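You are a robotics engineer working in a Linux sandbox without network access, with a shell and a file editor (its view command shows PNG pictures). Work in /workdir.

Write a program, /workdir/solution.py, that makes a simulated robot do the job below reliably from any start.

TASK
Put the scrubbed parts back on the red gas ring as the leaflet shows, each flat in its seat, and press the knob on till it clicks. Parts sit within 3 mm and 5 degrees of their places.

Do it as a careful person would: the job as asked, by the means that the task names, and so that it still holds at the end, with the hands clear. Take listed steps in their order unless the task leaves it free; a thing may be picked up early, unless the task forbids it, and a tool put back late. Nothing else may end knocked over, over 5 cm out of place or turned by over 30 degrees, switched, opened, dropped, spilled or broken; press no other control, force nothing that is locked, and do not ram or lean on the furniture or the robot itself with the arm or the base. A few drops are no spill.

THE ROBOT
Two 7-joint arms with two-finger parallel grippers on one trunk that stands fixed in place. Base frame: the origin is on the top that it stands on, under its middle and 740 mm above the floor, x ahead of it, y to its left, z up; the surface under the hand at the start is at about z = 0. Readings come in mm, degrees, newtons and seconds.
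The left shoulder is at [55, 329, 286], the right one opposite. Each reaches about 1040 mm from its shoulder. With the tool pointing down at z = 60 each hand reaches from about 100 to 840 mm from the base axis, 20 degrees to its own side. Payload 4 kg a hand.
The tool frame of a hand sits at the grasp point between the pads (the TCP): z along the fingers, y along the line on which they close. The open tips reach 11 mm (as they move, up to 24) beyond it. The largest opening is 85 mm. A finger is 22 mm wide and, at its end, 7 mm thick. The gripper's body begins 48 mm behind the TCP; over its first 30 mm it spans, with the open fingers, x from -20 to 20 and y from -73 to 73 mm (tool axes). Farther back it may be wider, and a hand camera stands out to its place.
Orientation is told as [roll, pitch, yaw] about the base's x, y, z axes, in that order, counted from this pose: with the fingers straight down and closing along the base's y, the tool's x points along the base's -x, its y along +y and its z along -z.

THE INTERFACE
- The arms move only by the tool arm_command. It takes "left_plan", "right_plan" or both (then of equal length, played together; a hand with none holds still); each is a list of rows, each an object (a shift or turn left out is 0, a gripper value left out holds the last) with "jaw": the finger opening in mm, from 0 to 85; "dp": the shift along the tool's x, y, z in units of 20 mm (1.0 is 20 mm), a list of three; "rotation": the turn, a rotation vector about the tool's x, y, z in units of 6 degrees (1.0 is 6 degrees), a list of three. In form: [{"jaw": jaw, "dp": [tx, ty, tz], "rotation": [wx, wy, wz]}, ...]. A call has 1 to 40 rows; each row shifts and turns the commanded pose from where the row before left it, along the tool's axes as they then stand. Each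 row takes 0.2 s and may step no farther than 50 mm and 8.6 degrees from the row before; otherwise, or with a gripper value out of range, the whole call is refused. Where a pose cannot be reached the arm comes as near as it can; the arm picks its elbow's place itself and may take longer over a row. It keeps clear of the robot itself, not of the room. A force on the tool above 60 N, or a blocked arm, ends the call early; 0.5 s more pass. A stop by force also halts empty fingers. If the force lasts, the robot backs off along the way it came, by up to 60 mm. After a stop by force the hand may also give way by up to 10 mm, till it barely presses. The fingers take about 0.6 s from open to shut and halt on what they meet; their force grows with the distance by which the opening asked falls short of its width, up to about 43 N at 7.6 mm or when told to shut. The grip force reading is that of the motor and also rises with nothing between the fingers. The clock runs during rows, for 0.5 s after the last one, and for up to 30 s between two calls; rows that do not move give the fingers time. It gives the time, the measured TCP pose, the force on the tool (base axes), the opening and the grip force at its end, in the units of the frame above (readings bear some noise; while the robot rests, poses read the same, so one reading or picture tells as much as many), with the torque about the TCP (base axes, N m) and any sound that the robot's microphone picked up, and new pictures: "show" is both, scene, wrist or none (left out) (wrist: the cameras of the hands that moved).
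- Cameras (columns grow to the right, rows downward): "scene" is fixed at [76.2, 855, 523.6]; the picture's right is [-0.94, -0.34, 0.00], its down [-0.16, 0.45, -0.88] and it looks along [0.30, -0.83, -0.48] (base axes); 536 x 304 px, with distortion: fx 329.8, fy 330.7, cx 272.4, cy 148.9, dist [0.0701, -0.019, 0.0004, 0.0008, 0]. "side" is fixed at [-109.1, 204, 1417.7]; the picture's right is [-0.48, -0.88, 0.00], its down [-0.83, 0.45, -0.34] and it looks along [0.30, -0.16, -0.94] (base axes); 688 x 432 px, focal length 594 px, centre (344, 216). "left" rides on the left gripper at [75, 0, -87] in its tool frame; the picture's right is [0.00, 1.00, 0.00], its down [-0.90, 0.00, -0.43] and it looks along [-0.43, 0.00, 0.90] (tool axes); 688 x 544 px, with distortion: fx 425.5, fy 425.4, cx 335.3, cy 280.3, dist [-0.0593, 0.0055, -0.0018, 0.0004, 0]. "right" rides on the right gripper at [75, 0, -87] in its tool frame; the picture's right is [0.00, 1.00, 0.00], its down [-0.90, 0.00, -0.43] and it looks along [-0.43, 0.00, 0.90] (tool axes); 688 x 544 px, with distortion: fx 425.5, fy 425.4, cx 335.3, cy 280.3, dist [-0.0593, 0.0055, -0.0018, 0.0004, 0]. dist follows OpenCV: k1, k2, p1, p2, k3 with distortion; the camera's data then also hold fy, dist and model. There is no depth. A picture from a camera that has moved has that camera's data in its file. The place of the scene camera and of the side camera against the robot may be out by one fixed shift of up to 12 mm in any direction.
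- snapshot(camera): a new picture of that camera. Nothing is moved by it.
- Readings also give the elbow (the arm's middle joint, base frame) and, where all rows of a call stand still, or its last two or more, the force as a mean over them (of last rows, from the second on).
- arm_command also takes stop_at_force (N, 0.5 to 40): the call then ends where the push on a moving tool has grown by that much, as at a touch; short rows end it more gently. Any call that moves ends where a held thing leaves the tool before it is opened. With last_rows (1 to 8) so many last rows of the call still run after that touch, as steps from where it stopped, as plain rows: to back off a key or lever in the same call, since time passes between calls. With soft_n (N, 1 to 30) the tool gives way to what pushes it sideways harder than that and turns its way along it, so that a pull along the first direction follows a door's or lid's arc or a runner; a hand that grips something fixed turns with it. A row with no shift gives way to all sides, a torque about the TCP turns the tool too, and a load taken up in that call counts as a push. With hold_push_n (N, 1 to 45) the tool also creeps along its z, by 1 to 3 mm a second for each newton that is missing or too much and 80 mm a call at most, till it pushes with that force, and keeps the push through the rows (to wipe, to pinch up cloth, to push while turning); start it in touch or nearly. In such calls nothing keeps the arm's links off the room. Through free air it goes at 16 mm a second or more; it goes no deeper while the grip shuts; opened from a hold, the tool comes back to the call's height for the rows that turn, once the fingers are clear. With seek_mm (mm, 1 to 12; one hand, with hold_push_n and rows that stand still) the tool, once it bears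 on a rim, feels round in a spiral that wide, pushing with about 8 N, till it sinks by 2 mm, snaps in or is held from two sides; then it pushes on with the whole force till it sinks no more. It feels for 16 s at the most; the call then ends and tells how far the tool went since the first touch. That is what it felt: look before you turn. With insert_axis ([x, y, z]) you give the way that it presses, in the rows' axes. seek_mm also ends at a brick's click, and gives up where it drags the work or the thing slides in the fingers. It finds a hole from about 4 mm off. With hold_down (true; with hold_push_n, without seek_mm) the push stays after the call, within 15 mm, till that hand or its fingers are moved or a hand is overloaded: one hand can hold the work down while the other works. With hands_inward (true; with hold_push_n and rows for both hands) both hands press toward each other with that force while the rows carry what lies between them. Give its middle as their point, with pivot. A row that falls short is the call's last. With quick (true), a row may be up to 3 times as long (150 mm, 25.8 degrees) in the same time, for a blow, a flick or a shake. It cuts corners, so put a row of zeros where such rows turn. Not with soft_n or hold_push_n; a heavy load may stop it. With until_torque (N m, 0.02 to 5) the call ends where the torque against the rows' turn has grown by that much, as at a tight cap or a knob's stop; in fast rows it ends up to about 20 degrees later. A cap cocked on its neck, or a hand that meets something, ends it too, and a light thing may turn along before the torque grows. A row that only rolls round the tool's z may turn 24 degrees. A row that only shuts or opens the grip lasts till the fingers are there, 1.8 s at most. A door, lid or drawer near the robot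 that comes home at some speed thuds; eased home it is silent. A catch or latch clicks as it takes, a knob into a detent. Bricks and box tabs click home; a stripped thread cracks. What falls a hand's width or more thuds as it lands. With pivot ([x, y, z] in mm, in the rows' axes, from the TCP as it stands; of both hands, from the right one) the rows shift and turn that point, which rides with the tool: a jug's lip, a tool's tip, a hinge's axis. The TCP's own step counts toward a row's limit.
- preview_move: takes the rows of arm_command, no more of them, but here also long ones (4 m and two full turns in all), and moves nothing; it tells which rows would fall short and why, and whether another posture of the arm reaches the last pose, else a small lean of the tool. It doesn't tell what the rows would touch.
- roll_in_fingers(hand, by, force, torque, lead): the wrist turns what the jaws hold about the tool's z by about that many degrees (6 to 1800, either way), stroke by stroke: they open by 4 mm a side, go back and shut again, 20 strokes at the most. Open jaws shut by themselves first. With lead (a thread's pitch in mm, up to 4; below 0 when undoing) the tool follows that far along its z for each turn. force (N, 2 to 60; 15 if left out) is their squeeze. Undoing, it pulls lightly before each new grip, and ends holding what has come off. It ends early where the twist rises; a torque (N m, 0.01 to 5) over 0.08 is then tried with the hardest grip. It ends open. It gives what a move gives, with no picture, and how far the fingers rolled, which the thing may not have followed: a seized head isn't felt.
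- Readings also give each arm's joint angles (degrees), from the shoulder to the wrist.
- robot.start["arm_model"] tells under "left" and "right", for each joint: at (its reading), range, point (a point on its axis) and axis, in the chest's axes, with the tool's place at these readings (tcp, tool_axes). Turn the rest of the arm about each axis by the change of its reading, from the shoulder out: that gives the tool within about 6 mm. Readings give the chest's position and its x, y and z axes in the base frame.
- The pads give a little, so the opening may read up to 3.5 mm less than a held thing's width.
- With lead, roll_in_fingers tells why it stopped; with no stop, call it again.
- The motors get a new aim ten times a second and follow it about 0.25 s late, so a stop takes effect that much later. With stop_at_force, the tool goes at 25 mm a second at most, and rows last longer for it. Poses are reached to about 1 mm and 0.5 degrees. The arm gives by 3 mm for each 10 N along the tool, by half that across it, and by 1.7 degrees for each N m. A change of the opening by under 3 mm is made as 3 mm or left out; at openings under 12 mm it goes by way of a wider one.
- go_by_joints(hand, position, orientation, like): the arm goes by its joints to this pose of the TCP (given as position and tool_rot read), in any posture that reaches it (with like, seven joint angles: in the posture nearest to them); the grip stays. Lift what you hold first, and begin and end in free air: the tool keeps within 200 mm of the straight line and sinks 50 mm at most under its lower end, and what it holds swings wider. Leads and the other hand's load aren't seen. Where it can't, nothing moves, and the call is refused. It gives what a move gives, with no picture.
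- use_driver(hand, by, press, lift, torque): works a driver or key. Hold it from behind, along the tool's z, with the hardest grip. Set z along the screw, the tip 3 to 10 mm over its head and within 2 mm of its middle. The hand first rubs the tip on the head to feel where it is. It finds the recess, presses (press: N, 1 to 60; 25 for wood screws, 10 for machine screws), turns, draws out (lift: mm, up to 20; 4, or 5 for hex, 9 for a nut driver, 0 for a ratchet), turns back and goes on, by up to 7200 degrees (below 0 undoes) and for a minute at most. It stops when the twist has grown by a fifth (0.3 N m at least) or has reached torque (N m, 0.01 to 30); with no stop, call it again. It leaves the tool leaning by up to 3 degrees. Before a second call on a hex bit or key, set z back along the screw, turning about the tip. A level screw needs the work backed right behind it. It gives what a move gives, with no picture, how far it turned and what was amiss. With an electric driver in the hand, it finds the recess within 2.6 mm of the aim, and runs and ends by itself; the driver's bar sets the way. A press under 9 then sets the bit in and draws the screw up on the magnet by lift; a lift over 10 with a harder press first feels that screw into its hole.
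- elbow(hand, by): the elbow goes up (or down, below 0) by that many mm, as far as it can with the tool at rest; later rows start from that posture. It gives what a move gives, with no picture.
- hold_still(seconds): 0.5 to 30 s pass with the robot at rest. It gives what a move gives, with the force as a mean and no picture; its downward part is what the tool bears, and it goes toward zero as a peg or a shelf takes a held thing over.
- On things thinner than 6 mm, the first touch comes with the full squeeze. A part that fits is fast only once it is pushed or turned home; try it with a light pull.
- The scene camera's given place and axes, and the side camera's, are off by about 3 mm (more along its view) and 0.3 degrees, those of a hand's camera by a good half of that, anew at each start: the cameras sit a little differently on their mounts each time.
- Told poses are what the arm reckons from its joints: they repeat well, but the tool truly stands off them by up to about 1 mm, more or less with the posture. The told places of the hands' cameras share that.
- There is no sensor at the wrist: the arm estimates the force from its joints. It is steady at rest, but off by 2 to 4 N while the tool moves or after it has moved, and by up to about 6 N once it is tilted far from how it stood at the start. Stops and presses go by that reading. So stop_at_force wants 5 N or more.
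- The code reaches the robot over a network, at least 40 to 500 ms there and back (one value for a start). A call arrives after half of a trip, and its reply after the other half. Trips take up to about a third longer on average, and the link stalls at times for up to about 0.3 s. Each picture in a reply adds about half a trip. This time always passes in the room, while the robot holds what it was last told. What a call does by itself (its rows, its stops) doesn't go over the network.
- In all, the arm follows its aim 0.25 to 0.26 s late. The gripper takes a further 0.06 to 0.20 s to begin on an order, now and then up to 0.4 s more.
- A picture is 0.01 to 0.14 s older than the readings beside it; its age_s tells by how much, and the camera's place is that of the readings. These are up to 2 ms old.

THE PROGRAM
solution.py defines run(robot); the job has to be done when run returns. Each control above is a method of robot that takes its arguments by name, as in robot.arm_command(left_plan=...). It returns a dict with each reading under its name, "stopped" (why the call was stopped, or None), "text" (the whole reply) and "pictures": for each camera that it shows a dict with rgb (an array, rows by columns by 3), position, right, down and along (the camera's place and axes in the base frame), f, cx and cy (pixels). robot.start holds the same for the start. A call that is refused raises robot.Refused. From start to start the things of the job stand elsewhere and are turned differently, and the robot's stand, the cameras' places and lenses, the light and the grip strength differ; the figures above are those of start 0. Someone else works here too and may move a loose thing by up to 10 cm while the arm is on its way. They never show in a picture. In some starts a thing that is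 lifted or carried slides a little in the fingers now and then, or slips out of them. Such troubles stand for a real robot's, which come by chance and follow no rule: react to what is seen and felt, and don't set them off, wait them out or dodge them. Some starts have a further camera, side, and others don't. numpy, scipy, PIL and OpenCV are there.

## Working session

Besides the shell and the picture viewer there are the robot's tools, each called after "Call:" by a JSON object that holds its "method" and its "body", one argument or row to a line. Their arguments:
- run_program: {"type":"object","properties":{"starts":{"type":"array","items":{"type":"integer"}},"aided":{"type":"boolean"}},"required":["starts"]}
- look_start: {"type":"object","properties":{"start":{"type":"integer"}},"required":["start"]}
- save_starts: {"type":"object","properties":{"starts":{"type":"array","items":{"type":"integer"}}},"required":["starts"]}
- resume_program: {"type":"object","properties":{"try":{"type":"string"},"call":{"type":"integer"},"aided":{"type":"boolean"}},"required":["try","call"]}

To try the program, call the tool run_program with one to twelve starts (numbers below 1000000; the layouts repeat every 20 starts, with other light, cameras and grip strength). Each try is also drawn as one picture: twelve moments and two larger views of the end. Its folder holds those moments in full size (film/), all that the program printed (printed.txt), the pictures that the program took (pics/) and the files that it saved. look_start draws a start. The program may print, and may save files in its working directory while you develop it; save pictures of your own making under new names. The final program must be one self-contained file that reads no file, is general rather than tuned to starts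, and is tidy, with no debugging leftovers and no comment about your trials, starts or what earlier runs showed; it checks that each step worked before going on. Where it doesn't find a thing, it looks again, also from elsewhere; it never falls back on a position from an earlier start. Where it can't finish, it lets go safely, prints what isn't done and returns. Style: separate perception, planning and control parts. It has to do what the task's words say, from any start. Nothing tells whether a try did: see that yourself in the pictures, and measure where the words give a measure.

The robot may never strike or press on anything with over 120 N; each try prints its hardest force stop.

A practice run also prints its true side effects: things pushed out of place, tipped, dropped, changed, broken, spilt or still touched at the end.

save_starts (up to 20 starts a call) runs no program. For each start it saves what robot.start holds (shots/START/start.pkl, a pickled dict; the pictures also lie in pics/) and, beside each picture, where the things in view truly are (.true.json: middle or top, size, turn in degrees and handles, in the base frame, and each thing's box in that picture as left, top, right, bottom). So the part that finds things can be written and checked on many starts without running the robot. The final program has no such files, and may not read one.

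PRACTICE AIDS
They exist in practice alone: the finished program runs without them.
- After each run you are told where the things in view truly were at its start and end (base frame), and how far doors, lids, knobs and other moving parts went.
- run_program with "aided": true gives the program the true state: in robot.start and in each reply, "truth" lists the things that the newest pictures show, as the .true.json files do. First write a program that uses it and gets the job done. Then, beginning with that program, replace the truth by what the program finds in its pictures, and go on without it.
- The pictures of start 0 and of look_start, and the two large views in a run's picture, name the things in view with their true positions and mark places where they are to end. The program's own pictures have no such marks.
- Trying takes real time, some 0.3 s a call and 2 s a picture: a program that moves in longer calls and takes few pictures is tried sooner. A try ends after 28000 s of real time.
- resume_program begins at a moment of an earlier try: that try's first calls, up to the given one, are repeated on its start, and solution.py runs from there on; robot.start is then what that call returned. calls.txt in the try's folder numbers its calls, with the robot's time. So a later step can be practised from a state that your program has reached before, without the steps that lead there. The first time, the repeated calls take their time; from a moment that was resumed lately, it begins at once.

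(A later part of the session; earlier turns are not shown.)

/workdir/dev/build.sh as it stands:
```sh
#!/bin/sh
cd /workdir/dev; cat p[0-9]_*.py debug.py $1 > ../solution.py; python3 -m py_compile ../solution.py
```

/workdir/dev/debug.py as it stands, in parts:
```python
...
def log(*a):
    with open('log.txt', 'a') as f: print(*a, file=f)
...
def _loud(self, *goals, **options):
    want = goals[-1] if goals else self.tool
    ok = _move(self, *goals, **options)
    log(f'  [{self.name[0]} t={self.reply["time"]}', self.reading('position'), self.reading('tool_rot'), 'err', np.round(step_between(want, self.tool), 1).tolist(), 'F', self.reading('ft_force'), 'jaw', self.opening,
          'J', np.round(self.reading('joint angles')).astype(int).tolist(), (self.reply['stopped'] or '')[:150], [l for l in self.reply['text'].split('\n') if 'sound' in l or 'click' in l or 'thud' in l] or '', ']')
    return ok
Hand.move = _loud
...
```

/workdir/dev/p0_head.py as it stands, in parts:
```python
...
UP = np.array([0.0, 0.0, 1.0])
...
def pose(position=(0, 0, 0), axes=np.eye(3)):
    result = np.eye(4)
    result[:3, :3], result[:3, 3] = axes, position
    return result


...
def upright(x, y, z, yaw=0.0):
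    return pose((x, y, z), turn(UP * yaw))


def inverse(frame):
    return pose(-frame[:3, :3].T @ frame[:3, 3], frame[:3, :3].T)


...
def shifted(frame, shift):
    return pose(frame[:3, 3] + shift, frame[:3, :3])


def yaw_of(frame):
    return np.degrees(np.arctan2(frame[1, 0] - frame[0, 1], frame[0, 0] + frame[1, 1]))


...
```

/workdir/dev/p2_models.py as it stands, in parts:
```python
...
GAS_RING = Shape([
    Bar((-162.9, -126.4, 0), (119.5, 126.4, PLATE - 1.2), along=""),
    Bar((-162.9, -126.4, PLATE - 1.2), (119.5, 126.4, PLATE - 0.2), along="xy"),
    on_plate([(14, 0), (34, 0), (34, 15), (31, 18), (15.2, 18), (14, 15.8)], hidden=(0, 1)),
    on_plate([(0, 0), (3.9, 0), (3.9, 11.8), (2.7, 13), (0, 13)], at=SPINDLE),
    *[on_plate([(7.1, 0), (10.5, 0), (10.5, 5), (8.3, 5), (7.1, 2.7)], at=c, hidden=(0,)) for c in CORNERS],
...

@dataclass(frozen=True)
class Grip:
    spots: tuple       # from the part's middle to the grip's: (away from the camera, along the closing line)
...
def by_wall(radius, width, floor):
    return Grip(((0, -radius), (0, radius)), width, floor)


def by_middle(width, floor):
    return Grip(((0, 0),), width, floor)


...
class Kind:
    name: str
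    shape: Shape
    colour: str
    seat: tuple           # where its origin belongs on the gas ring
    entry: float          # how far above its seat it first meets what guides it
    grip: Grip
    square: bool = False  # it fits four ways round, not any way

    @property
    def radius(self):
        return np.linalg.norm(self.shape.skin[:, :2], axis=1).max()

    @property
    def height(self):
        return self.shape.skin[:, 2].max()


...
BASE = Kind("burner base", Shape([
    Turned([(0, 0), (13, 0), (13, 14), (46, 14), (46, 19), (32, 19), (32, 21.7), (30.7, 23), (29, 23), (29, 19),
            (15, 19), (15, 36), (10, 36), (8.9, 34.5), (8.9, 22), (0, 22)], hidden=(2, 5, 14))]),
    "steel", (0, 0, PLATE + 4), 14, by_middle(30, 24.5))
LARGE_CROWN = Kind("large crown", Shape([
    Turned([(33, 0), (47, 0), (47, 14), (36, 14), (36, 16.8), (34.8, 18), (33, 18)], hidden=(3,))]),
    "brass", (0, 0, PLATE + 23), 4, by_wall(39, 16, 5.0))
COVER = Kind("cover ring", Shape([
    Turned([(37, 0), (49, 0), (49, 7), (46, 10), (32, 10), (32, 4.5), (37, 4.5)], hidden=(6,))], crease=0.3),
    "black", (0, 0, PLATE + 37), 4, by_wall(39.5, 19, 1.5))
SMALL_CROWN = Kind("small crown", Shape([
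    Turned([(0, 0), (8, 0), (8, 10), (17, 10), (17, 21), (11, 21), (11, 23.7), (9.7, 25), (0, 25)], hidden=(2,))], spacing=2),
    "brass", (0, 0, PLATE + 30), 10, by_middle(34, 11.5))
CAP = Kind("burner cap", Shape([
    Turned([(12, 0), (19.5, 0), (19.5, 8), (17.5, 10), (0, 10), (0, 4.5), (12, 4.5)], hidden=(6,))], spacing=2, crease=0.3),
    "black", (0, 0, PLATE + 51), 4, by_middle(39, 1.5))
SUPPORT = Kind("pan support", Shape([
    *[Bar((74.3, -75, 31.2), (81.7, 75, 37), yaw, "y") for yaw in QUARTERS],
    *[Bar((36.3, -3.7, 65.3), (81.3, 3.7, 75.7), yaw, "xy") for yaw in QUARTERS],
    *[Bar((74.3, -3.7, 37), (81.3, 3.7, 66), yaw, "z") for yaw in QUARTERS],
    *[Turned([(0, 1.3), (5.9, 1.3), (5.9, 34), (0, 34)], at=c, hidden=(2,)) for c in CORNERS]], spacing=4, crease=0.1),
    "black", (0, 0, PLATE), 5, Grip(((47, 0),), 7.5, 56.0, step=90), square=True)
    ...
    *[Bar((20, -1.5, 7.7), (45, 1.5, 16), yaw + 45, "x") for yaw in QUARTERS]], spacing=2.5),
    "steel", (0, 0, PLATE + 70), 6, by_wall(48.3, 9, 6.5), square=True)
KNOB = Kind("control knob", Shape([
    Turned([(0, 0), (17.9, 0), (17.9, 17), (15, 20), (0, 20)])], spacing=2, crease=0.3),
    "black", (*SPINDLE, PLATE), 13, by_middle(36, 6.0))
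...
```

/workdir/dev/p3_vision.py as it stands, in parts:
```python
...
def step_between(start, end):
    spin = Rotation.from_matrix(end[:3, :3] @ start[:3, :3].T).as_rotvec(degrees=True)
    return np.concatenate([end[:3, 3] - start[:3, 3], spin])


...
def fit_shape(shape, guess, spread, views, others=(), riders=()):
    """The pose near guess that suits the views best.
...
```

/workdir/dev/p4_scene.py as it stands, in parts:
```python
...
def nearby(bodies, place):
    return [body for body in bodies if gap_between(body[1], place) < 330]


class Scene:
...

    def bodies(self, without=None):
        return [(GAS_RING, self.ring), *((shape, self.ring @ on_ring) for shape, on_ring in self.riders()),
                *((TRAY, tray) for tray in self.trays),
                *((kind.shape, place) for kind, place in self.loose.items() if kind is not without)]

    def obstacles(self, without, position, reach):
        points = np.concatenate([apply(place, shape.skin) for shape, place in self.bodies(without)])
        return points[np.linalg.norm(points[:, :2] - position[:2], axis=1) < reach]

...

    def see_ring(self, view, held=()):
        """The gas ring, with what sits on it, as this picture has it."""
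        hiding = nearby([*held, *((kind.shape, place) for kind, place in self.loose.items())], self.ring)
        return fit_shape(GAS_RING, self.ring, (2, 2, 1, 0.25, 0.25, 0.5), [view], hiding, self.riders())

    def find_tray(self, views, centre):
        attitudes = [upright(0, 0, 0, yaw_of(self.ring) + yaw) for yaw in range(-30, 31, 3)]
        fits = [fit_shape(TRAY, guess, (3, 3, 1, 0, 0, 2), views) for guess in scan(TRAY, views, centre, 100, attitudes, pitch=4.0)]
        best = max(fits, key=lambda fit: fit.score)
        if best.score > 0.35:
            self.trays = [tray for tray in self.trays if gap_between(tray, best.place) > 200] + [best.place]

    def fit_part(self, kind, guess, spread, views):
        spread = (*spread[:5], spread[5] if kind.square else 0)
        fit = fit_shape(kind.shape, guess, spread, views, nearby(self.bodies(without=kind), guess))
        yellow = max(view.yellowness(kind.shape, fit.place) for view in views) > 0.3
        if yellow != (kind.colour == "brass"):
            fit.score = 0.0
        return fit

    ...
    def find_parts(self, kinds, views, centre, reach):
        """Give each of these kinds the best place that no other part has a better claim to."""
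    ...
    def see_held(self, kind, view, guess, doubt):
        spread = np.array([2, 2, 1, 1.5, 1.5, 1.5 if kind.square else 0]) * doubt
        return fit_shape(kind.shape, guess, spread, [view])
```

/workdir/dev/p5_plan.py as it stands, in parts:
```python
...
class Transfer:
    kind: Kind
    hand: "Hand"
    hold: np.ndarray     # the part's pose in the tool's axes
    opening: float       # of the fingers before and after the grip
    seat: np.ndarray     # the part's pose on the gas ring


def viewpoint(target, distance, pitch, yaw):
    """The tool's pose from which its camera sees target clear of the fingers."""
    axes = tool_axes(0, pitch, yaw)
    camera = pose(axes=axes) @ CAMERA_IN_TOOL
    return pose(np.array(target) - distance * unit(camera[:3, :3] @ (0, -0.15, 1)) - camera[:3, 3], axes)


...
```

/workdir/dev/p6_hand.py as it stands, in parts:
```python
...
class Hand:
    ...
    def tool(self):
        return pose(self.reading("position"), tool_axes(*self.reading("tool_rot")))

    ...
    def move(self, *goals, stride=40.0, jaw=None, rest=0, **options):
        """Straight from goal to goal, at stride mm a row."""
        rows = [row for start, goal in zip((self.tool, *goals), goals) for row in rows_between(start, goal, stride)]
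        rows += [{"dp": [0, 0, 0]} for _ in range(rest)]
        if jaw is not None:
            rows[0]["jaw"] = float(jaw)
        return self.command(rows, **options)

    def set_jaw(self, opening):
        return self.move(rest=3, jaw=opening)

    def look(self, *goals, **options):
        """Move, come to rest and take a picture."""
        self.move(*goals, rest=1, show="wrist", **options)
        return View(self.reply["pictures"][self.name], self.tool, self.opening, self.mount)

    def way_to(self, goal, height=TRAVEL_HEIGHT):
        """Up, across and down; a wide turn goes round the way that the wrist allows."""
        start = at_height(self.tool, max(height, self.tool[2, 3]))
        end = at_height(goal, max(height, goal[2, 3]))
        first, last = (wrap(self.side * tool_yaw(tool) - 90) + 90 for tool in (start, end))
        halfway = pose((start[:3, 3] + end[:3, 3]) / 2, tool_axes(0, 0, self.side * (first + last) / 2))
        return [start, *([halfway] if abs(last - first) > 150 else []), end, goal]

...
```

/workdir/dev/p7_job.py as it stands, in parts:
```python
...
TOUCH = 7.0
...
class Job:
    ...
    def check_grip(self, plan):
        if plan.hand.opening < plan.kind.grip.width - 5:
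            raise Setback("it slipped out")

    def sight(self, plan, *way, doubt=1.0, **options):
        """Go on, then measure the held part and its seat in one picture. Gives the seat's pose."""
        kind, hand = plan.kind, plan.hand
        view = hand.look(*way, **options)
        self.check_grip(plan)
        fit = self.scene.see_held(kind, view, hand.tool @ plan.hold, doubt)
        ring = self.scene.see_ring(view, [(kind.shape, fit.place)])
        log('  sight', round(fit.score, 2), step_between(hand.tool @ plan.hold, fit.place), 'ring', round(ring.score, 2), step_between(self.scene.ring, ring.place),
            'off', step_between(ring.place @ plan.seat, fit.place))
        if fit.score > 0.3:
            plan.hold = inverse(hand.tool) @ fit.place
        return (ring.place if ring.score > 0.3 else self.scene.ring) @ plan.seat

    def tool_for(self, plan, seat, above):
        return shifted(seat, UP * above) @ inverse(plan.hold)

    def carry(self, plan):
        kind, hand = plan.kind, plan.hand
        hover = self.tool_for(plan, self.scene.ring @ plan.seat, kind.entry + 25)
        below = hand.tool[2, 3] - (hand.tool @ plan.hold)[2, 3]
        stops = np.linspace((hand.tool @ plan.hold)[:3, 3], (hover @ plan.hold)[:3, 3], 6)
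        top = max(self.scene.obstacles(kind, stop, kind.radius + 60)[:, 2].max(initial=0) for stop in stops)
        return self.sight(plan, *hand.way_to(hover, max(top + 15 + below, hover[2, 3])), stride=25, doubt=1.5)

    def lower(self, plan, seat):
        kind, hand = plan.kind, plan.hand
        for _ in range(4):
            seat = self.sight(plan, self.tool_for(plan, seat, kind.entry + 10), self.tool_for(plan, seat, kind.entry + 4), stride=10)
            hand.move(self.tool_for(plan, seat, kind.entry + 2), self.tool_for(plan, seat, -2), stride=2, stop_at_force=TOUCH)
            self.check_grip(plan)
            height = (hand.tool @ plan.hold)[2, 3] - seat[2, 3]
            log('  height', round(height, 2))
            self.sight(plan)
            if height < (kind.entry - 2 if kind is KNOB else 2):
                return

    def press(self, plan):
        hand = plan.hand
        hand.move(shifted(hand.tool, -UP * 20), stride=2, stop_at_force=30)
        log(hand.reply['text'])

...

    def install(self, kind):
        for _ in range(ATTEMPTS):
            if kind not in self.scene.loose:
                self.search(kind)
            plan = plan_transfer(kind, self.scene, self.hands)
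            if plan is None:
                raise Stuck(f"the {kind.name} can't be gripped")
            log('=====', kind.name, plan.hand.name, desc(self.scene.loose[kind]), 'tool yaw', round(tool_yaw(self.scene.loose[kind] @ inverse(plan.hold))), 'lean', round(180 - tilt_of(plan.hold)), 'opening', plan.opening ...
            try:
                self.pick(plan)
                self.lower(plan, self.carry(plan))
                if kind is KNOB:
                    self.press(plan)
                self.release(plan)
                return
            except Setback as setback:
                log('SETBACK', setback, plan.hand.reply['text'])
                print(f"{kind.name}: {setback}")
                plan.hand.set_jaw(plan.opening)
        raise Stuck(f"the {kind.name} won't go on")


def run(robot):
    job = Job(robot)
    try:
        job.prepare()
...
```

```bash
cd /workdir/dev; python3 - <<'E'
s=open('p2_models.py').read()
s=s.replace('10, by_middle(34, 11.5))','10, by_middle(34, 15.0), host=BASE)')
s=s.replace('4, by_wall(39, 16, 5.0))','4, by_wall(39, 16, 5.0), host=BASE)')
s=s.replace('4, by_wall(39.5, 19, 1.5))','4, by_wall(39.5, 19, 1.5), host=LARGE_CROWN)')
s=s.replace('4, by_middle(39, 1.5))','4, by_middle(39, 1.5), host=SMALL_CROWN)')
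s=s.replace('by_wall(48.3, 9, 6.5), square=True)','by_wall(48.3, 9, 7.0), host=SUPPORT, square=True)')
s=s.replace('''    grip: Grip
''','''    grip: Grip
    host: "Kind" = None   # the part that it sits on, if not the gas ring itself
''')
s=s.replace('''@dataclass(frozen=True)
class Kind''','''@dataclass(frozen=True, eq=False)
class Kind''')
open('p2_models.py','w').write(s)

s=open('p4_scene.py').read()
a=s.index('    def see_ring'); b=s.index('    def find_tray')
s=s[:a]+'''    def see_ring(self, view, held=()):
        """The gas ring as this picture has it."""
        return fit_shape(GAS_RING, self.ring, (1.5, 1.5, 0.8, 0.15, 0.15, 0.4), [view], nearby([*held, *self.bodies()[1:]], self.ring))

'''+s[b:]
open('p4_scene.py','w').write(s)

s=open('p7_job.py').read()
a=s.index('    def sight'); b=s.index('    def install')
s=s[:a]+'''    def sight(self, plan, *way, doubt=1.0, **options):
        """Go on, then measure the held part and the gas ring in one picture. Gives the gas ring's pose."""
        kind, hand = plan.kind, plan.hand
        view = hand.look(*way, **options)
        self.check_grip(plan)
        fit = self.scene.see_held(kind, view, hand.tool @ plan.hold, doubt)
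        ring = self.scene.see_ring(view, [(kind.shape, fit.place)])
        log('  sight', round(fit.score, 2), step_between(hand.tool @ plan.hold, fit.place), 'ring', round(ring.score, 2), step_between(self.scene.ring, ring.place),
            'off', step_between(plan.seat, inverse(ring.place) @ fit.place))
        if fit.score > 0.3:
            plan.hold = inverse(hand.tool) @ fit.place
        return ring.place if ring.score > 0.3 else self.scene.ring

    def carry(self, plan):
        kind, hand = plan.kind, plan.hand
        hover = plan.tool_over(self.scene.ring, UP * (kind.entry + 25))
        below = hand.tool[2, 3] - (hand.tool @ plan.hold)[2, 3]
        stops = np.linspace((hand.tool @ plan.hold)[:3, 3], (hover @ plan.hold)[:3, 3], 6)
        top = max(self.scene.obstacles(kind, stop, kind.radius + 60)[:, 2].max(initial=0) for stop in stops)
        return self.sight(plan, *hand.way_to(hover, max(top + 15 + below, hover[2, 3])), stride=25, doubt=1.5)

    def lower(self, plan, ring):
        kind, hand = plan.kind, plan.hand
        aim = self.scene.play_of(kind.host) / 2
        for _ in range(4):
            ring = self.sight(plan, *(plan.tool_over(ring, aim + UP * (kind.entry + gap)) for gap in (9, 3)), stride=10)
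            hand.move(*(plan.tool_over(ring, aim + UP * height) for height in (kind.entry + 1.5, -1.5)), stride=2, stop_at_force=TOUCH)
            ring = self.sight(plan)
            off = step_between(plan.seat, inverse(ring) @ hand.tool @ plan.hold)
            log('  LOWERED', off)
            if off[2] < (kind.entry - 3 if kind is KNOB else 2) and np.hypot(*off[:2]) < 1.7:
                return

    def press(self, plan):
        hand = plan.hand
        hand.move(shifted(hand.tool, -UP * 24), stride=2, stop_at_force=30)
        log('  PRESSED', hand.reply.get('heard'), [k for k in hand.reply if 'left' not in k and 'right' not in k])

    def release(self, plan):
        kind, hand = plan.kind, plan.hand
        self.scene.loose[kind] = hand.tool @ plan.hold
        hand.set_jaw(kind.grip.width + 4)
        clear = shifted(hand.tool, UP * (kind.height - kind.grip.floor + 8))
        hand.move(clear, stride=5)
        view = hand.look(shifted(clear, UP * 30), jaw=85)
        guess = self.scene.ring @ plan.seat if kind is KNOB else self.scene.loose[kind]
        fit = self.scene.fit_part(kind, guess, (2, 2, 1.5, 2, 2, 2), [view])
        self.scene.loose[kind] = fit.place
        ring = self.scene.see_ring(view)
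        on_ring = inverse(ring.place) @ fit.place
        log('  RELEASED', round(fit.score, 2), round(ring.score, 2), step_between(plan.seat, on_ring))
        del self.scene.loose[kind]
        self.scene.seated[kind] = upright(*on_ring[:2, 3], kind.seat[2], yaw_of(on_ring))

'''+s[b:]
s=s.replace('''                plan.hand.set_jaw(plan.opening)
''','''                plan.hand.set_jaw(plan.opening)
                if 'slipped' in str(setback):
                    spot = (plan.hand.tool @ plan.hold)[:3, 3] * (1, 1, 0)
                    plan.hand.look(jaw=85)
                    views = [plan.hand.look(*plan.hand.way_to(viewpoint(spot + UP * 30, 300, 10, plan.hand.side * yaw)), jaw=85) for yaw in (40, 100)]
                    self.scene.find_parts([kind], views, spot, 120)
''')
open('p7_job.py','w').write(s)

s=open('p5_plan.py').read()
s=s.replace('''    seat: np.ndarray     # the part's pose on the gas ring
''','''    seat: np.ndarray     # the part's pose on the gas ring

    def tool_over(self, ring, offset):
        """The tool's pose that holds the part level, this far from its seat."""
        return ring @ shifted(self.seat, offset) @ inverse(self.hold)
''')
open('p5_plan.py','w').write(s)
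s=open('p4_scene.py').read()
s=s.replace('''    def bodies(self''','''    def play_of(self, kind):
        """How far a seated part sits off its exact place."""
        return self.seated[kind][:3, 3] - kind.seat if kind else np.zeros(3)

    def bodies(self''')
open('p4_scene.py','w').write(s)
s=open('debug.py').read()
s=s.replace("""[l for l in self.reply['text'].split('\\n') if 'sound' in l or 'click' in l or 'thud' in l] or ''""","""[l for l in self.reply['text'].split('\\n') if 'heard' in l] or ''""")
open('debug.py','w').write(s)
E
./build.sh; grep -n heard debug.py | cut -c1-80
```

```text
28:          'J', np.round(self.reading('joint angles')).astype(int).tolist(), (
```

Call:
{"method": "run_program", "body": {
  "starts": [0,2,3,4,5,6,7,8],
  "aided": true
}}

```text
start 0: the program ran to its end; ended at 338 s after 134 calls; force stops 0; side effects: none; picture: runs/008_start0/film.png
truly, at the start (base frame, mm): gas ring middle [366.0, 14.0, 40.0], turned -85.0 degrees; drip dish middle [434.0, 295.0, 11.0], turned -85.0 degrees; burner base middle [258.0, 254.0, 22.0], turned -85.0 degrees; large crown middle [270.0, -284.0, 13.0], turned -76.0 degrees; cover ring middle [300.0, -405.0, 9.0], turned -76.0 degrees; small crown middle [470.0, 422.0, 17.0], turned -85.0 degrees; burner cap middle [405.0, 416.0, 9.0], turned -85.0 degrees; pan support middle [458.0, -305.0, 42.0], turned -76.0 degrees; pot trivet middle [263.0, 373.0, 12.0], turned -85.0 degrees; control knob middle [348.0, 411.0, 14.0], turned -85.0 degrees; gas ring leaflet middle [649.0, -14.0, 133.0], turned -90.0 degrees; burner tray middle [353.0, 323.0, 9.0], turned -85.0 degrees; trivet tray middle [388.0, -322.0, 7.0], turned -76.0 degrees
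truly, at the end (base frame, mm): gas ring middle [366.0, 14.0, 40.0], turned -85.0 degrees; drip dish middle [379.0, 15.0, 69.0], turned -85.0 degrees; burner base middle [380.0, 14.0, 84.0], turned -85.0 degrees; large crown middle [380.0, 15.0, 94.0], turned -85.0 degrees; cover ring middle [379.0, 16.0, 104.0], turned -84.0 degrees; small crown middle [380.0, 14.0, 105.0], turned -86.0 degrees; burner cap middle [380.0, 14.0, 118.0], turned -85.0 degrees; pan support middle [380.0, 15.0, 100.0], turned -85.0 degrees; pot trivet middle [380.0, 15.0, 140.0], turned -85.0 degrees; control knob middle [250.0, 4.0, 72.0], turned -83.0 degrees; orange cloth middle [363.0, -570.0, 26.0], its own corners [[437.0, -607.0, 3.0], [354.0, -523.0, 3.0], [266.0, -515.0, 3.0], [362.0, -694.0, 3.0]], 28% lying open; burner tray middle [353.0, 323.0, 9.0], turned -85.0 degrees; trivet tray middle [388.0, -322.0, 7.0], turned -76.0 degrees; soap box middle [230.0, -740.0, 17.0], turned -86.0 degrees; steel wool box middle [140.0, -740.0, 20.0], turned -93.0 degrees; polish tin middle [50.0, -750.0, 16.0], turned -90.0 degrees
burner base: it slipped out

start 2: the program ran to its end; ended at 328 s after 134 calls; force stops 0; side effects: none; picture: runs/008_start2/film.png
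truly, at the start (base frame, mm): gas ring middle [384.0, 108.0, 40.0], turned -89.0 degrees; drip dish middle [419.0, 378.0, 11.0], turned -94.0 degrees; burner base middle [240.0, 364.0, 22.0], turned -94.0 degrees; large crown middle [236.0, -186.0, 13.0], turned -76.0 degrees; cover ring middle [267.0, -307.0, 9.0], turned -76.0 degrees; small crown middle [474.0, 498.0, 17.0], turned -94.0 degrees; burner cap middle [409.0, 502.0, 9.0], turned -94.0 degrees; pan support middle [423.0, -205.0, 42.0], turned -76.0 degrees; pot trivet middle [262.0, 481.0, 12.0], turned -94.0 degrees; control knob middle [352.0, 505.0, 14.0], turned -94.0 degrees; burner tray middle [343.0, 418.0, 9.0], turned -94.0 degrees; gas ring leaflet middle [649.0, 86.0, 133.0], turned -90.0 degrees; trivet tray middle [354.0, -223.0, 7.0], turned -76.0 degrees
truly, at the end (base frame, mm): gas ring middle [384.0, 108.0, 40.0], turned -89.0 degrees; drip dish middle [398.0, 108.0, 69.0], turned -92.0 degrees; burner base middle [398.0, 108.0, 84.0], turned -89.0 degrees; large crown middle [398.0, 108.0, 94.0], turned -88.0 degrees; cover ring middle [398.0, 108.0, 104.0], turned -86.0 degrees; small crown middle [398.0, 108.0, 105.0], turned -94.0 degrees; burner cap middle [398.0, 109.0, 118.0], turned -88.0 degrees; pan support middle [398.0, 108.0, 100.0], turned -89.0 degrees; pot trivet middle [398.0, 108.0, 140.0], turned -88.0 degrees; control knob middle [268.0, 105.0, 72.0], turned -89.0 degrees; orange cloth middle [363.0, -470.0, 26.0], its own corners [[437.0, -507.0, 3.0], [354.0, -423.0, 3.0], [266.0, -415.0, 3.0], [362.0, -594.0, 3.0]], 28% lying open; burner tray middle [343.0, 418.0, 9.0], turned -94.0 degrees; soap box middle [230.0, -640.0, 17.0], turned -86.0 degrees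; steel wool box middle [140.0, -640.0, 20.0], turned -93.0 degrees; trivet tray middle [354.0, -223.0, 7.0], turned -76.0 degrees; polish tin middle [50.0, -650.0, 16.0], turned -90.0 degrees
drip dish: it slipped out

start 3: the program ran to its end; ended at 317 s after 128 calls; force stops 0; side effects: none; picture: runs/008_start3/film.png
truly, at the start (base frame, mm): gas ring middle [345.0, 21.0, 40.0], turned -91.0 degrees; drip dish middle [430.0, 280.0, 11.0], turned -88.0 degrees; burner base middle [252.0, 250.0, 22.0], turned -88.0 degrees; large crown middle [248.0, -261.0, 13.0], turned -79.0 degrees; cover ring middle [272.0, -383.0, 9.0], turned -79.0 degrees; small crown middle [473.0, 405.0, 17.0], turned -88.0 degrees; burner cap middle [408.0, 403.0, 9.0], turned -88.0 degrees; pan support middle [434.0, -290.0, 42.0], turned -79.0 degrees; pot trivet middle [264.0, 368.0, 12.0], turned -88.0 degrees; control knob middle [351.0, 401.0, 14.0], turned -88.0 degrees; gas ring leaflet middle [649.0, -14.0, 133.0], turned -90.0 degrees; burner tray middle [351.0, 313.0, 9.0], turned -88.0 degrees
truly, at the end (base frame, mm): gas ring middle [345.0, 21.0, 40.0], turned -91.0 degrees; drip dish middle [360.0, 21.0, 69.0], turned -90.0 degrees; burner base middle [358.0, 20.0, 84.0], turned -91.0 degrees; large crown middle [359.0, 21.0, 94.0], turned -88.0 degrees; cover ring middle [359.0, 21.0, 104.0], turned -90.0 degrees; small crown middle [359.0, 21.0, 105.0], turned -91.0 degrees; burner cap middle [359.0, 21.0, 118.0], turned -91.0 degrees; pan support middle [359.0, 21.0, 100.0], turned -91.0 degrees; pot trivet middle [359.0, 21.0, 140.0], turned -91.0 degrees; control knob middle [229.0, 23.0, 72.0], turned -91.0 degrees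; orange cloth middle [363.0, -570.0, 26.0], its own corners [[437.0, -607.0, 3.0], [354.0, -523.0, 3.0], [266.0, -515.0, 3.0], [362.0, -694.0, 3.0]], 28% lying open; burner tray middle [351.0, 313.0, 9.0], turned -88.0 degrees; trivet tray middle [363.0, -304.0, 7.0], turned -79.0 degrees; soap box middle [230.0, -740.0, 17.0], turned -86.0 degrees; steel wool box middle [140.0, -740.0, 20.0], turned -93.0 degrees; polish tin middle [50.0, -750.0, 16.0], turned -90.0 degrees

start 4: the program ran to its end; ended at 213 s after 85 calls; force stops 0; side effects: none; picture: runs/008_start4/film.png
truly, at the start (base frame, mm): gas ring middle [362.0, 25.0, 40.0], turned -92.0 degrees; drip dish middle [448.0, 275.0, 11.0], turned -90.0 degrees; burner base middle [270.0, 250.0, 22.0], turned -90.0 degrees; large crown middle [245.0, -229.0, 13.0], turned -88.0 degrees; cover ring middle [249.0, -354.0, 9.0], turned -88.0 degrees; small crown middle [495.0, 398.0, 17.0], turned -90.0 degrees; burner cap middle [430.0, 398.0, 9.0], turned -90.0 degrees; pan support middle [424.0, -287.0, 42.0], turned -88.0 degrees; pot trivet middle [285.0, 368.0, 12.0], turned -90.0 degrees; control knob middle [373.0, 398.0, 14.0], turned -90.0 degrees; burner tray middle [370.0, 310.0, 9.0], turned -90.0 degrees; gas ring leaflet middle [649.0, -14.0, 133.0], turned -90.0 degrees
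truly, at the end (base frame, mm): gas ring middle [362.0, 25.0, 40.0], turned -92.0 degrees; drip dish middle [377.0, 26.0, 69.0], turned -84.0 degrees; burner base middle [375.0, 24.0, 84.0], turned -92.0 degrees; large crown middle [375.0, 23.0, 94.0], turned -62.0 degrees; cover ring middle [400.0, 53.0, 97.0], turned -90.0 degrees; small crown middle [495.0, 398.0, 17.0], turned -90.0 degrees; burner cap middle [430.0, 398.0, 9.0], turned -90.0 degrees; pan support middle [424.0, -287.0, 42.0], turned -88.0 degrees; pot trivet middle [285.0, 368.0, 12.0], turned -90.0 degrees; control knob middle [373.0, 398.0, 14.0], turned -90.0 degrees; orange cloth middle [363.0, -570.0, 26.0], its own corners [[437.0, -607.0, 3.0], [354.0, -523.0, 3.0], [266.0, -515.0, 3.0], [362.0, -694.0, 3.0]], 28% lying open; burner tray middle [370.0, 310.0, 9.0], turned -90.0 degrees; trivet tray middle [352.0, -290.0, 7.0], turned -88.0 degrees; soap box middle [230.0, -740.0, 17.0], turned -86.0 degrees; steel wool box middle [140.0, -740.0, 20.0], turned -93.0 degrees; polish tin middle [50.0, -750.0, 16.0], turned -90.0 degrees
drip dish: it slipped out
large crown: it has been moved
cover ring: it slipped out
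the cover ring wasn't found

start 5: the program ran to its end; ended at 381 s after 143 calls; force stops 0; side effects: none; picture: runs/008_start5/film.png
truly, at the start (base frame, mm): gas ring middle [372.0, 12.0, 40.0], turned -91.0 degrees; drip dish middle [438.0, 297.0, 11.0], turned -86.0 degrees; burner base middle [262.0, 259.0, 22.0], turned -86.0 degrees; large crown middle [242.0, -256.0, 13.0], turned -82.0 degrees; cover ring middle [259.0, -379.0, 9.0], turned -82.0 degrees; small crown middle [477.0, 423.0, 17.0], turned -86.0 degrees; burner cap middle [412.0, 418.0, 9.0], turned -86.0 degrees; pan support middle [426.0, -297.0, 42.0], turned -82.0 degrees; pot trivet middle [269.0, 378.0, 12.0], turned -86.0 degrees; control knob middle [355.0, 414.0, 14.0], turned -86.0 degrees; burner tray middle [358.0, 326.0, 9.0], turned -86.0 degrees; gas ring leaflet middle [649.0, -14.0, 133.0], turned -90.0 degrees; trivet tray middle [355.0, -306.0, 7.0], turned -82.0 degrees
truly, at the end (base frame, mm): gas ring middle [372.0, 12.0, 40.0], turned -91.0 degrees; drip dish middle [386.0, 11.0, 69.0], turned -93.0 degrees; burner base middle [385.0, 10.0, 84.0], turned -91.0 degrees; large crown middle [385.0, 11.0, 94.0], turned -88.0 degrees; cover ring middle [385.0, 10.0, 104.0], turned -95.0 degrees; small crown middle [386.0, 11.0, 105.0], turned -86.0 degrees; burner cap middle [386.0, 11.0, 118.0], turned -91.0 degrees; pan support middle [386.0, 12.0, 100.0], turned -91.0 degrees; pot trivet middle [386.0, 12.0, 140.0], turned -90.0 degrees; control knob middle [256.0, 14.0, 72.0], turned -91.0 degrees; orange cloth middle [363.0, -570.0, 26.0], its own corners [[437.0, -607.0, 3.0], [354.0, -523.0, 3.0], [266.0, -515.0, 3.0],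 [362.0, -694.0, 3.0]], 28% lying open; burner tray middle [358.0, 326.0, 9.0], turned -86.0 degrees; trivet tray middle [355.0, -306.0, 7.0], turned -82.0 degrees; soap box middle [230.0, -740.0, 17.0], turned -86.0 degrees; steel wool box middle [140.0, -740.0, 20.0], turned -93.0 degrees; polish tin middle [50.0, -750.0, 16.0], turned -90.0 degrees
cover ring: it slipped out
pot trivet: it slipped out

start 6: the program ran to its end; ended at 312 s after 125 calls; force stops 0; side effects: none; picture: runs/008_start6/film.png
truly, at the start (base frame, mm): gas ring middle [360.0, 9.0, 40.0], turned -88.0 degrees; drip dish middle [422.0, 283.0, 11.0], turned -91.0 degrees; burner base middle [243.0, 262.0, 22.0], turned -91.0 degrees; large crown middle [265.0, -290.0, 13.0], turned -81.0 degrees; cover ring middle [285.0, -413.0, 9.0], turned -81.0 degrees; small crown middle [471.0, 405.0, 17.0], turned -91.0 degrees; burner cap middle [406.0, 407.0, 9.0], turned -91.0 degrees; pan support middle [450.0, -325.0, 42.0], turned -81.0 degrees; pot trivet middle [261.0, 380.0, 12.0], turned -91.0 degrees; control knob middle [349.0, 408.0, 14.0], turned -91.0 degrees; gas ring leaflet middle [649.0, -14.0, 133.0], turned -90.0 degrees; burner tray middle [344.0, 320.0, 9.0], turned -91.0 degrees
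truly, at the end (base frame, mm): gas ring middle [360.0, 9.0, 40.0], turned -88.0 degrees; drip dish middle [373.0, 10.0, 69.0], turned -89.0 degrees; burner base middle [374.0, 9.0, 84.0], turned -88.0 degrees; large crown middle [374.0, 10.0, 94.0], turned -88.0 degrees; cover ring middle [374.0, 10.0, 104.0], turned -86.0 degrees; small crown middle [374.0, 10.0, 105.0], turned -88.0 degrees; burner cap middle [375.0, 10.0, 118.0], turned -83.0 degrees; pan support middle [374.0, 11.0, 100.0], turned -88.0 degrees; pot trivet middle [374.0, 11.0, 140.0], turned -88.0 degrees; control knob middle [244.0, 5.0, 72.0], turned -84.0 degrees; orange cloth middle [363.0, -570.0, 26.0], its own corners [[437.0, -607.0, 3.0], [354.0, -523.0, 3.0], [266.0, -515.0, 3.0], [362.0, -694.0, 3.0]], 28% lying open; trivet tray middle [379.0, -337.0, 7.0], turned -81.0 degrees; burner tray middle [344.0, 320.0, 9.0], turned -91.0 degrees; soap box middle [230.0, -740.0, 17.0], turned -86.0 degrees; steel wool box middle [140.0, -740.0, 20.0], turned -93.0 degrees; polish tin middle [50.0, -750.0, 16.0], turned -90.0 degrees

start 7: the program ran to its end; ended at 319 s after 125 calls; force stops 0; side effects: none; picture: runs/008_start7/film.png
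truly, at the start (base frame, mm): gas ring middle [373.0, 116.0, 40.0], turned -93.0 degrees; drip dish middle [430.0, 372.0, 11.0], turned -90.0 degrees; burner base middle [252.0, 345.0, 22.0], turned -90.0 degrees; large crown middle [256.0, -180.0, 13.0], turned -76.0 degrees; cover ring middle [287.0, -301.0, 9.0], turned -76.0 degrees; small crown middle [476.0, 495.0, 17.0], turned -90.0 degrees; burner cap middle [411.0, 495.0, 9.0], turned -90.0 degrees; pan support middle [443.0, -199.0, 42.0], turned -76.0 degrees; pot trivet middle [266.0, 464.0, 12.0], turned -90.0 degrees; control knob middle [354.0, 494.0, 14.0], turned -90.0 degrees; burner tray middle [352.0, 406.0, 9.0], turned -90.0 degrees; gas ring leaflet middle [649.0, 86.0, 133.0], turned -90.0 degrees; trivet tray middle [374.0, -217.0, 7.0], turned -76.0 degrees
truly, at the end (base frame, mm): gas ring middle [373.0, 116.0, 40.0], turned -93.0 degrees; drip dish middle [387.0, 116.0, 69.0], turned -93.0 degrees; burner base middle [388.0, 116.0, 84.0], turned -92.0 degrees; large crown middle [388.0, 117.0, 94.0], turned -91.0 degrees; cover ring middle [388.0, 117.0, 104.0], turned -95.0 degrees; small crown middle [387.0, 116.0, 105.0], turned -93.0 degrees; burner cap middle [388.0, 115.0, 118.0], turned -92.0 degrees; pan support middle [387.0, 116.0, 100.0], turned -93.0 degrees; pot trivet middle [388.0, 116.0, 140.0], turned -92.0 degrees; control knob middle [257.0, 122.0, 72.0], turned -93.0 degrees; orange cloth middle [363.0, -470.0, 26.0], its own corners [[437.0, -507.0, 3.0], [354.0, -423.0, 3.0], [266.0, -415.0, 3.0], [362.0, -594.0, 3.0]], 28% lying open; burner tray middle [352.0, 406.0, 9.0], turned -90.0 degrees; soap box middle [230.0, -640.0, 17.0], turned -86.0 degrees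; steel wool box middle [140.0, -640.0, 20.0], turned -93.0 degrees; trivet tray middle [374.0, -217.0, 7.0], turned -76.0 degrees; polish tin middle [50.0, -650.0, 16.0], turned -90.0 degrees

start 8: the program ran to its end; ended at 344 s after 131 calls; force stops 0; side effects: none; picture: runs/008_start8/film.png
truly, at the start (base frame, mm): gas ring middle [368.0, 9.0, 40.0], turned -87.0 degrees; drip dish middle [425.0, 272.0, 11.0], turned -94.0 degrees; burner base middle [246.0, 259.0, 22.0], turned -94.0 degrees; large crown middle [254.0, -273.0, 13.0], turned -80.0 degrees; cover ring middle [275.0, -397.0, 9.0], turned -80.0 degrees; small crown middle [480.0, 392.0, 17.0], turned -94.0 degrees; burner cap middle [415.0, 396.0, 9.0], turned -94.0 degrees; pan support middle [439.0, -307.0, 42.0], turned -80.0 degrees; pot trivet middle [269.0, 376.0, 12.0], turned -94.0 degrees; control knob middle [359.0, 400.0, 14.0], turned -94.0 degrees; gas ring leaflet middle [649.0, -14.0, 133.0], turned -90.0 degrees; burner tray middle [350.0, 312.0, 9.0], turned -94.0 degrees; trivet tray middle [368.0, -319.0, 7.0], turned -80.0 degrees
truly, at the end (base frame, mm): gas ring middle [368.0, 9.0, 40.0], turned -87.0 degrees; drip dish middle [381.0, 9.0, 69.0], turned -88.0 degrees; burner base middle [382.0, 9.0, 84.0], turned -88.0 degrees; large crown middle [383.0, 10.0, 94.0], turned -56.0 degrees; cover ring middle [383.0, 10.0, 104.0], turned -86.0 degrees; small crown middle [382.0, 9.0, 105.0], turned -88.0 degrees; burner cap middle [382.0, 9.0, 118.0], turned -87.0 degrees; pan support middle [382.0, 9.0, 100.0], turned -87.0 degrees; pot trivet middle [383.0, 9.0, 140.0], turned -87.0 degrees; control knob middle [252.0, 3.0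, 72.0], turned -87.0 degrees; orange cloth middle [363.0, -570.0, 26.0], its own corners [[437.0, -607.0, 3.0], [354.0, -523.0, 3.0], [266.0, -515.0, 3.0], [362.0, -694.0, 3.0]], 28% lying open; trivet tray middle [368.0, -319.0, 7.0], turned -80.0 degrees; burner tray middle [350.0, 312.0, 9.0], turned -94.0 degrees; soap box middle [230.0, -740.0, 17.0], turned -86.0 degrees; steel wool box middle [140.0, -740.0, 20.0], turned -93.0 degrees; polish tin middle [50.0, -750.0, 16.0], turned -90.0 degrees
drip dish: it has been moved
```

```bash
cd /workdir; ls; ls dev; wc -l dev/p*.py dev/debug.py; cat dev/build.sh; cat dev/p0_head.py dev/p1_solids.py
```

```text
__pycache__
dev
pics
runs
shots
solution.py
start0
base.py
build.sh
bundle.py
debug.py
e1.py
e2.py
e3.py
e4.py
geo.py
joint.py
lib.py
mont.py
p0_head.py
p1_solids.py
p2_models.py
p3_vision.py
p4_scene.py
p5_plan.py
p6_hand.py
p7_job.py
t1.py
t10.py
t11.py
t12.py
t13.py
t2.py
t3.py
t4.py
t5.py
t6.py
t7.py
t8.py
t9.py
tomo.py
   74 dev/p0_head.py
  104 dev/p1_solids.py
  124 dev/p2_models.py
  229 dev/p3_vision.py
  111 dev/p4_scene.py
   95 dev/p5_plan.py
   81 dev/p6_hand.py
  195 dev/p7_job.py
   36 dev/debug.py
 1049 total
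#!/bin/sh
cd /workdir/dev; cat p[0-9]_*.py debug.py $1 > ../solution.py; python3 -m py_compile ../solution.py
"""Reassemble the gas ring as its leaflet shows and press the knob on.

Lengths are in mm, angles in degrees, forces in N. A pose is a 4 x 4 matrix.
"""
from dataclasses import dataclass

import cv2
import numpy as np
from scipy.ndimage import maximum_filter
from scipy.optimize import least_squares
from scipy.spatial.transform import Rotation

# ----------------------------------------------------------------------------------------------
# Poses
# ----------------------------------------------------------------------------------------------

UP = np.array([0.0, 0.0, 1.0])
FINGERS_DOWN = np.diag([-1.0, 1.0, -1.0])


def pose(position=(0, 0, 0), axes=np.eye(3)):
    result = np.eye(4)
    result[:3, :3], result[:3, 3] = axes, position
    return result


def turn(vector):
    return Rotation.from_rotvec(vector, degrees=True).as_matrix()


def turn_between(start, end):
    """Rotation vector, in the axes of the first pose, that leads to the second."""
    return Rotation.from_matrix(start[:3, :3].T @ end[:3, :3]).as_rotvec(degrees=True)


def upright(x, y, z, yaw=0.0):
    return pose((x, y, z), turn(UP * yaw))


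def inverse(frame):
    return pose(-frame[:3, :3].T @ frame[:3, 3], frame[:3, :3].T)


def apply(frame, points):
    return np.asarray(points, float) @ frame[:3, :3].T + frame[:3, 3]


def shifted(frame, shift):
    return pose(frame[:3, 3] + shift, frame[:3, :3])


def yaw_of(frame):
    return np.degrees(np.arctan2(frame[1, 0] - frame[0, 1], frame[0, 0] + frame[1, 1]))


def tilt_of(frame):
    return np.degrees(np.arccos(np.clip(frame[2, 2], -1, 1)))


def wrap(angle, period=360.0):
    return (angle + period / 2) % period - period / 2


def heading(angle):
    return np.stack([np.cos(np.radians(angle)), np.sin(np.radians(angle)), np.zeros_like(angle)], axis=-1)


def unit(vectors):
    return vectors / np.maximum(np.linalg.norm(vectors, axis=-1, keepdims=True), 1e-9)


def tool_axes(roll, pitch, yaw):
    return Rotation.from_euler("xyz", [roll, pitch, yaw], degrees=True).as_matrix() @ FINGERS_DOWN


# ----------------------------------------------------------------------------------------------
# Solids: their edges, and the lines of sight that they block
# ----------------------------------------------------------------------------------------------

class Turned:
    """A solid of revolution. Its outline (radius, height) runs anticlockwise."""

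    def __init__(self, outline, at=(0, 0), hidden=()):
        self.outline = np.array(outline, float)
        self.at = np.array([*at, 0.0])
        self.hidden = hidden

    def edges(self, spacing):
        """Rows of point, tangent and the normals of the two faces that meet there."""
        sides = np.roll(self.outline, -1, axis=0) - self.outline
        normals = unit(np.stack([sides[:, 1], -sides[:, 0]], axis=1))
        rows = []
        for i, (radius, height) in enumerate(self.outline):
            if radius == 0 or i in self.hidden:
                continue
            count = max(20, int(2 * np.pi * radius / spacing))
            out = heading(np.arange(count) * 360 / count)
            faces = [out * n[0] + UP * n[1] for n in (normals[i - 1], normals[i])]
            rows.append(np.stack([self.at + out * radius + UP * height, np.cross(UP, out), *faces], axis=1))
        return np.concatenate(rows)

    def skin(self, spacing):
        rings = []
        for start, end in zip(self.outline, np.roll(self.outline, -1, axis=0)):
            for radius, height in np.linspace(start, end, 1 + int(np.linalg.norm(end - start) / spacing), endpoint=False):
                count = 1 + int(2 * np.pi * radius / spacing)
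                rings.append(self.at + heading(np.arange(count) * 360 / count) * radius + UP * height)
        return np.concatenate(rings)

    def blocks(self, eye, points):
        ray, eye = points - eye, eye - self.at
        (r0, z0), (dr, dz) = self.outline.T[:, :, None], (np.roll(self.outline, -1, axis=0) - self.outline).T[:, :, None]
        flat = dz == 0
        slope = dr / np.where(flat, 1, dz)
        start, growth = r0 + slope * (eye[2] - z0), slope * ray[:, 2]
        a = (ray[:, :2] ** 2).sum(1) - growth ** 2
        b = ray[:, :2] @ eye[:2] - start * growth
        c = eye[:2] @ eye[:2] - start ** 2
        with np.errstate(divide="ignore", invalid="ignore"):
            t = (z0 - eye[2]) / ray[:, 2]
            along = (np.hypot(eye[0] + t * ray[:, 0], eye[1] + t * ray[:, 1]) - r0) / dr
            hit = flat & (t > 0) & (t < 1) & (along >= 0) & (along <= 1)
            for sign in (-1, 1):
                t = (-b + sign * np.sqrt(b * b - a * c)) / a
                along = (eye[2] + t * ray[:, 2] - z0) / dz
                hit |= ~flat & (t > 0) & (t < 1) & (along >= 0) & (along <= 1)
        return hit.any(axis=0)


class Bar:
    """A box between two corners, turned about the z axis. Edges run along the axes named."""

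    def __init__(self, low, high, yaw=0.0, along="xyz"):
        self.low, self.high = np.minimum(low, high).astype(float), np.maximum(low, high).astype(float)
        self.axes = turn(UP * yaw)
        self.along = ["xyz".index(name) for name in along]

    def edges(self, spacing):
        rows, axis = [np.zeros((0, 4, 3))], np.eye(3)
        for i in self.along:
            j, k = (i + 1) % 3, (i + 2) % 3
            count = max(2, int((self.high[i] - self.low[i]) / spacing))
            for side_j, side_k in ((-1, -1), (-1, 1), (1, -1), (1, 1)):
                row = np.tile([np.zeros(3), axis[i], side_j * axis[j], side_k * axis[k]], (count, 1, 1))
                row[:, 0, i] = np.linspace(self.low[i], self.high[i], count + 2)[1:-1]
                row[:, 0, j] = self.high[j] if side_j > 0 else self.low[j]
                row[:, 0, k] = self.high[k] if side_k > 0 else self.low[k]
                rows.append(row)
        return np.concatenate(rows) @ self.axes.T

    def skin(self, spacing):
        x, y = np.meshgrid(*(np.linspace(a, b, 2 + int((b - a) / spacing)) for a, b in zip(self.low[:2], self.high[:2])))
        return np.column_stack([x.ravel(), y.ravel(), np.full(x.size, self.high[2])]) @ self.axes.T

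    def blocks(self, eye, points):
        ray, eye = (points - eye) @ self.axes + 1e-9, eye @ self.axes
        near, far = (self.low - eye) / ray, (self.high - eye) / ray
        return np.maximum(np.minimum(near, far).max(1), 0) < np.minimum(np.maximum(near, far).min(1), 1)


class Shape:
    """A rigid thing made of solids; its origin is under its middle."""

    def __init__(self, solids, spacing=3.0, crease=0.6):
        self.solids, self.crease = solids, crease
        self.points, self.tangents, *self.faces = np.concatenate([s.edges(spacing) for s in solids]).transpose(1, 0, 2)
        self.skin = np.concatenate([solid.skin(5.0) for solid in solids])

    def blocks(self, eye, points):
        return np.any([solid.blocks(eye, points) for solid in self.solids], axis=0)

    def edge_weights(self, eye):
        """1 for an edge on the outline as seen from eye, less for a crease, 0 for a hidden one."""
        sight = unit(eye - self.points)
        facing = sum((face * sight).sum(1) > 0 for face in self.faces)
        lifted = self.points + 0.15 * unit(self.faces[0] + self.faces[1]) + 0.5 * sight
        return np.choose(facing, [0.0, 1.0, self.crease]) * ~self.blocks(eye, lifted)
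```

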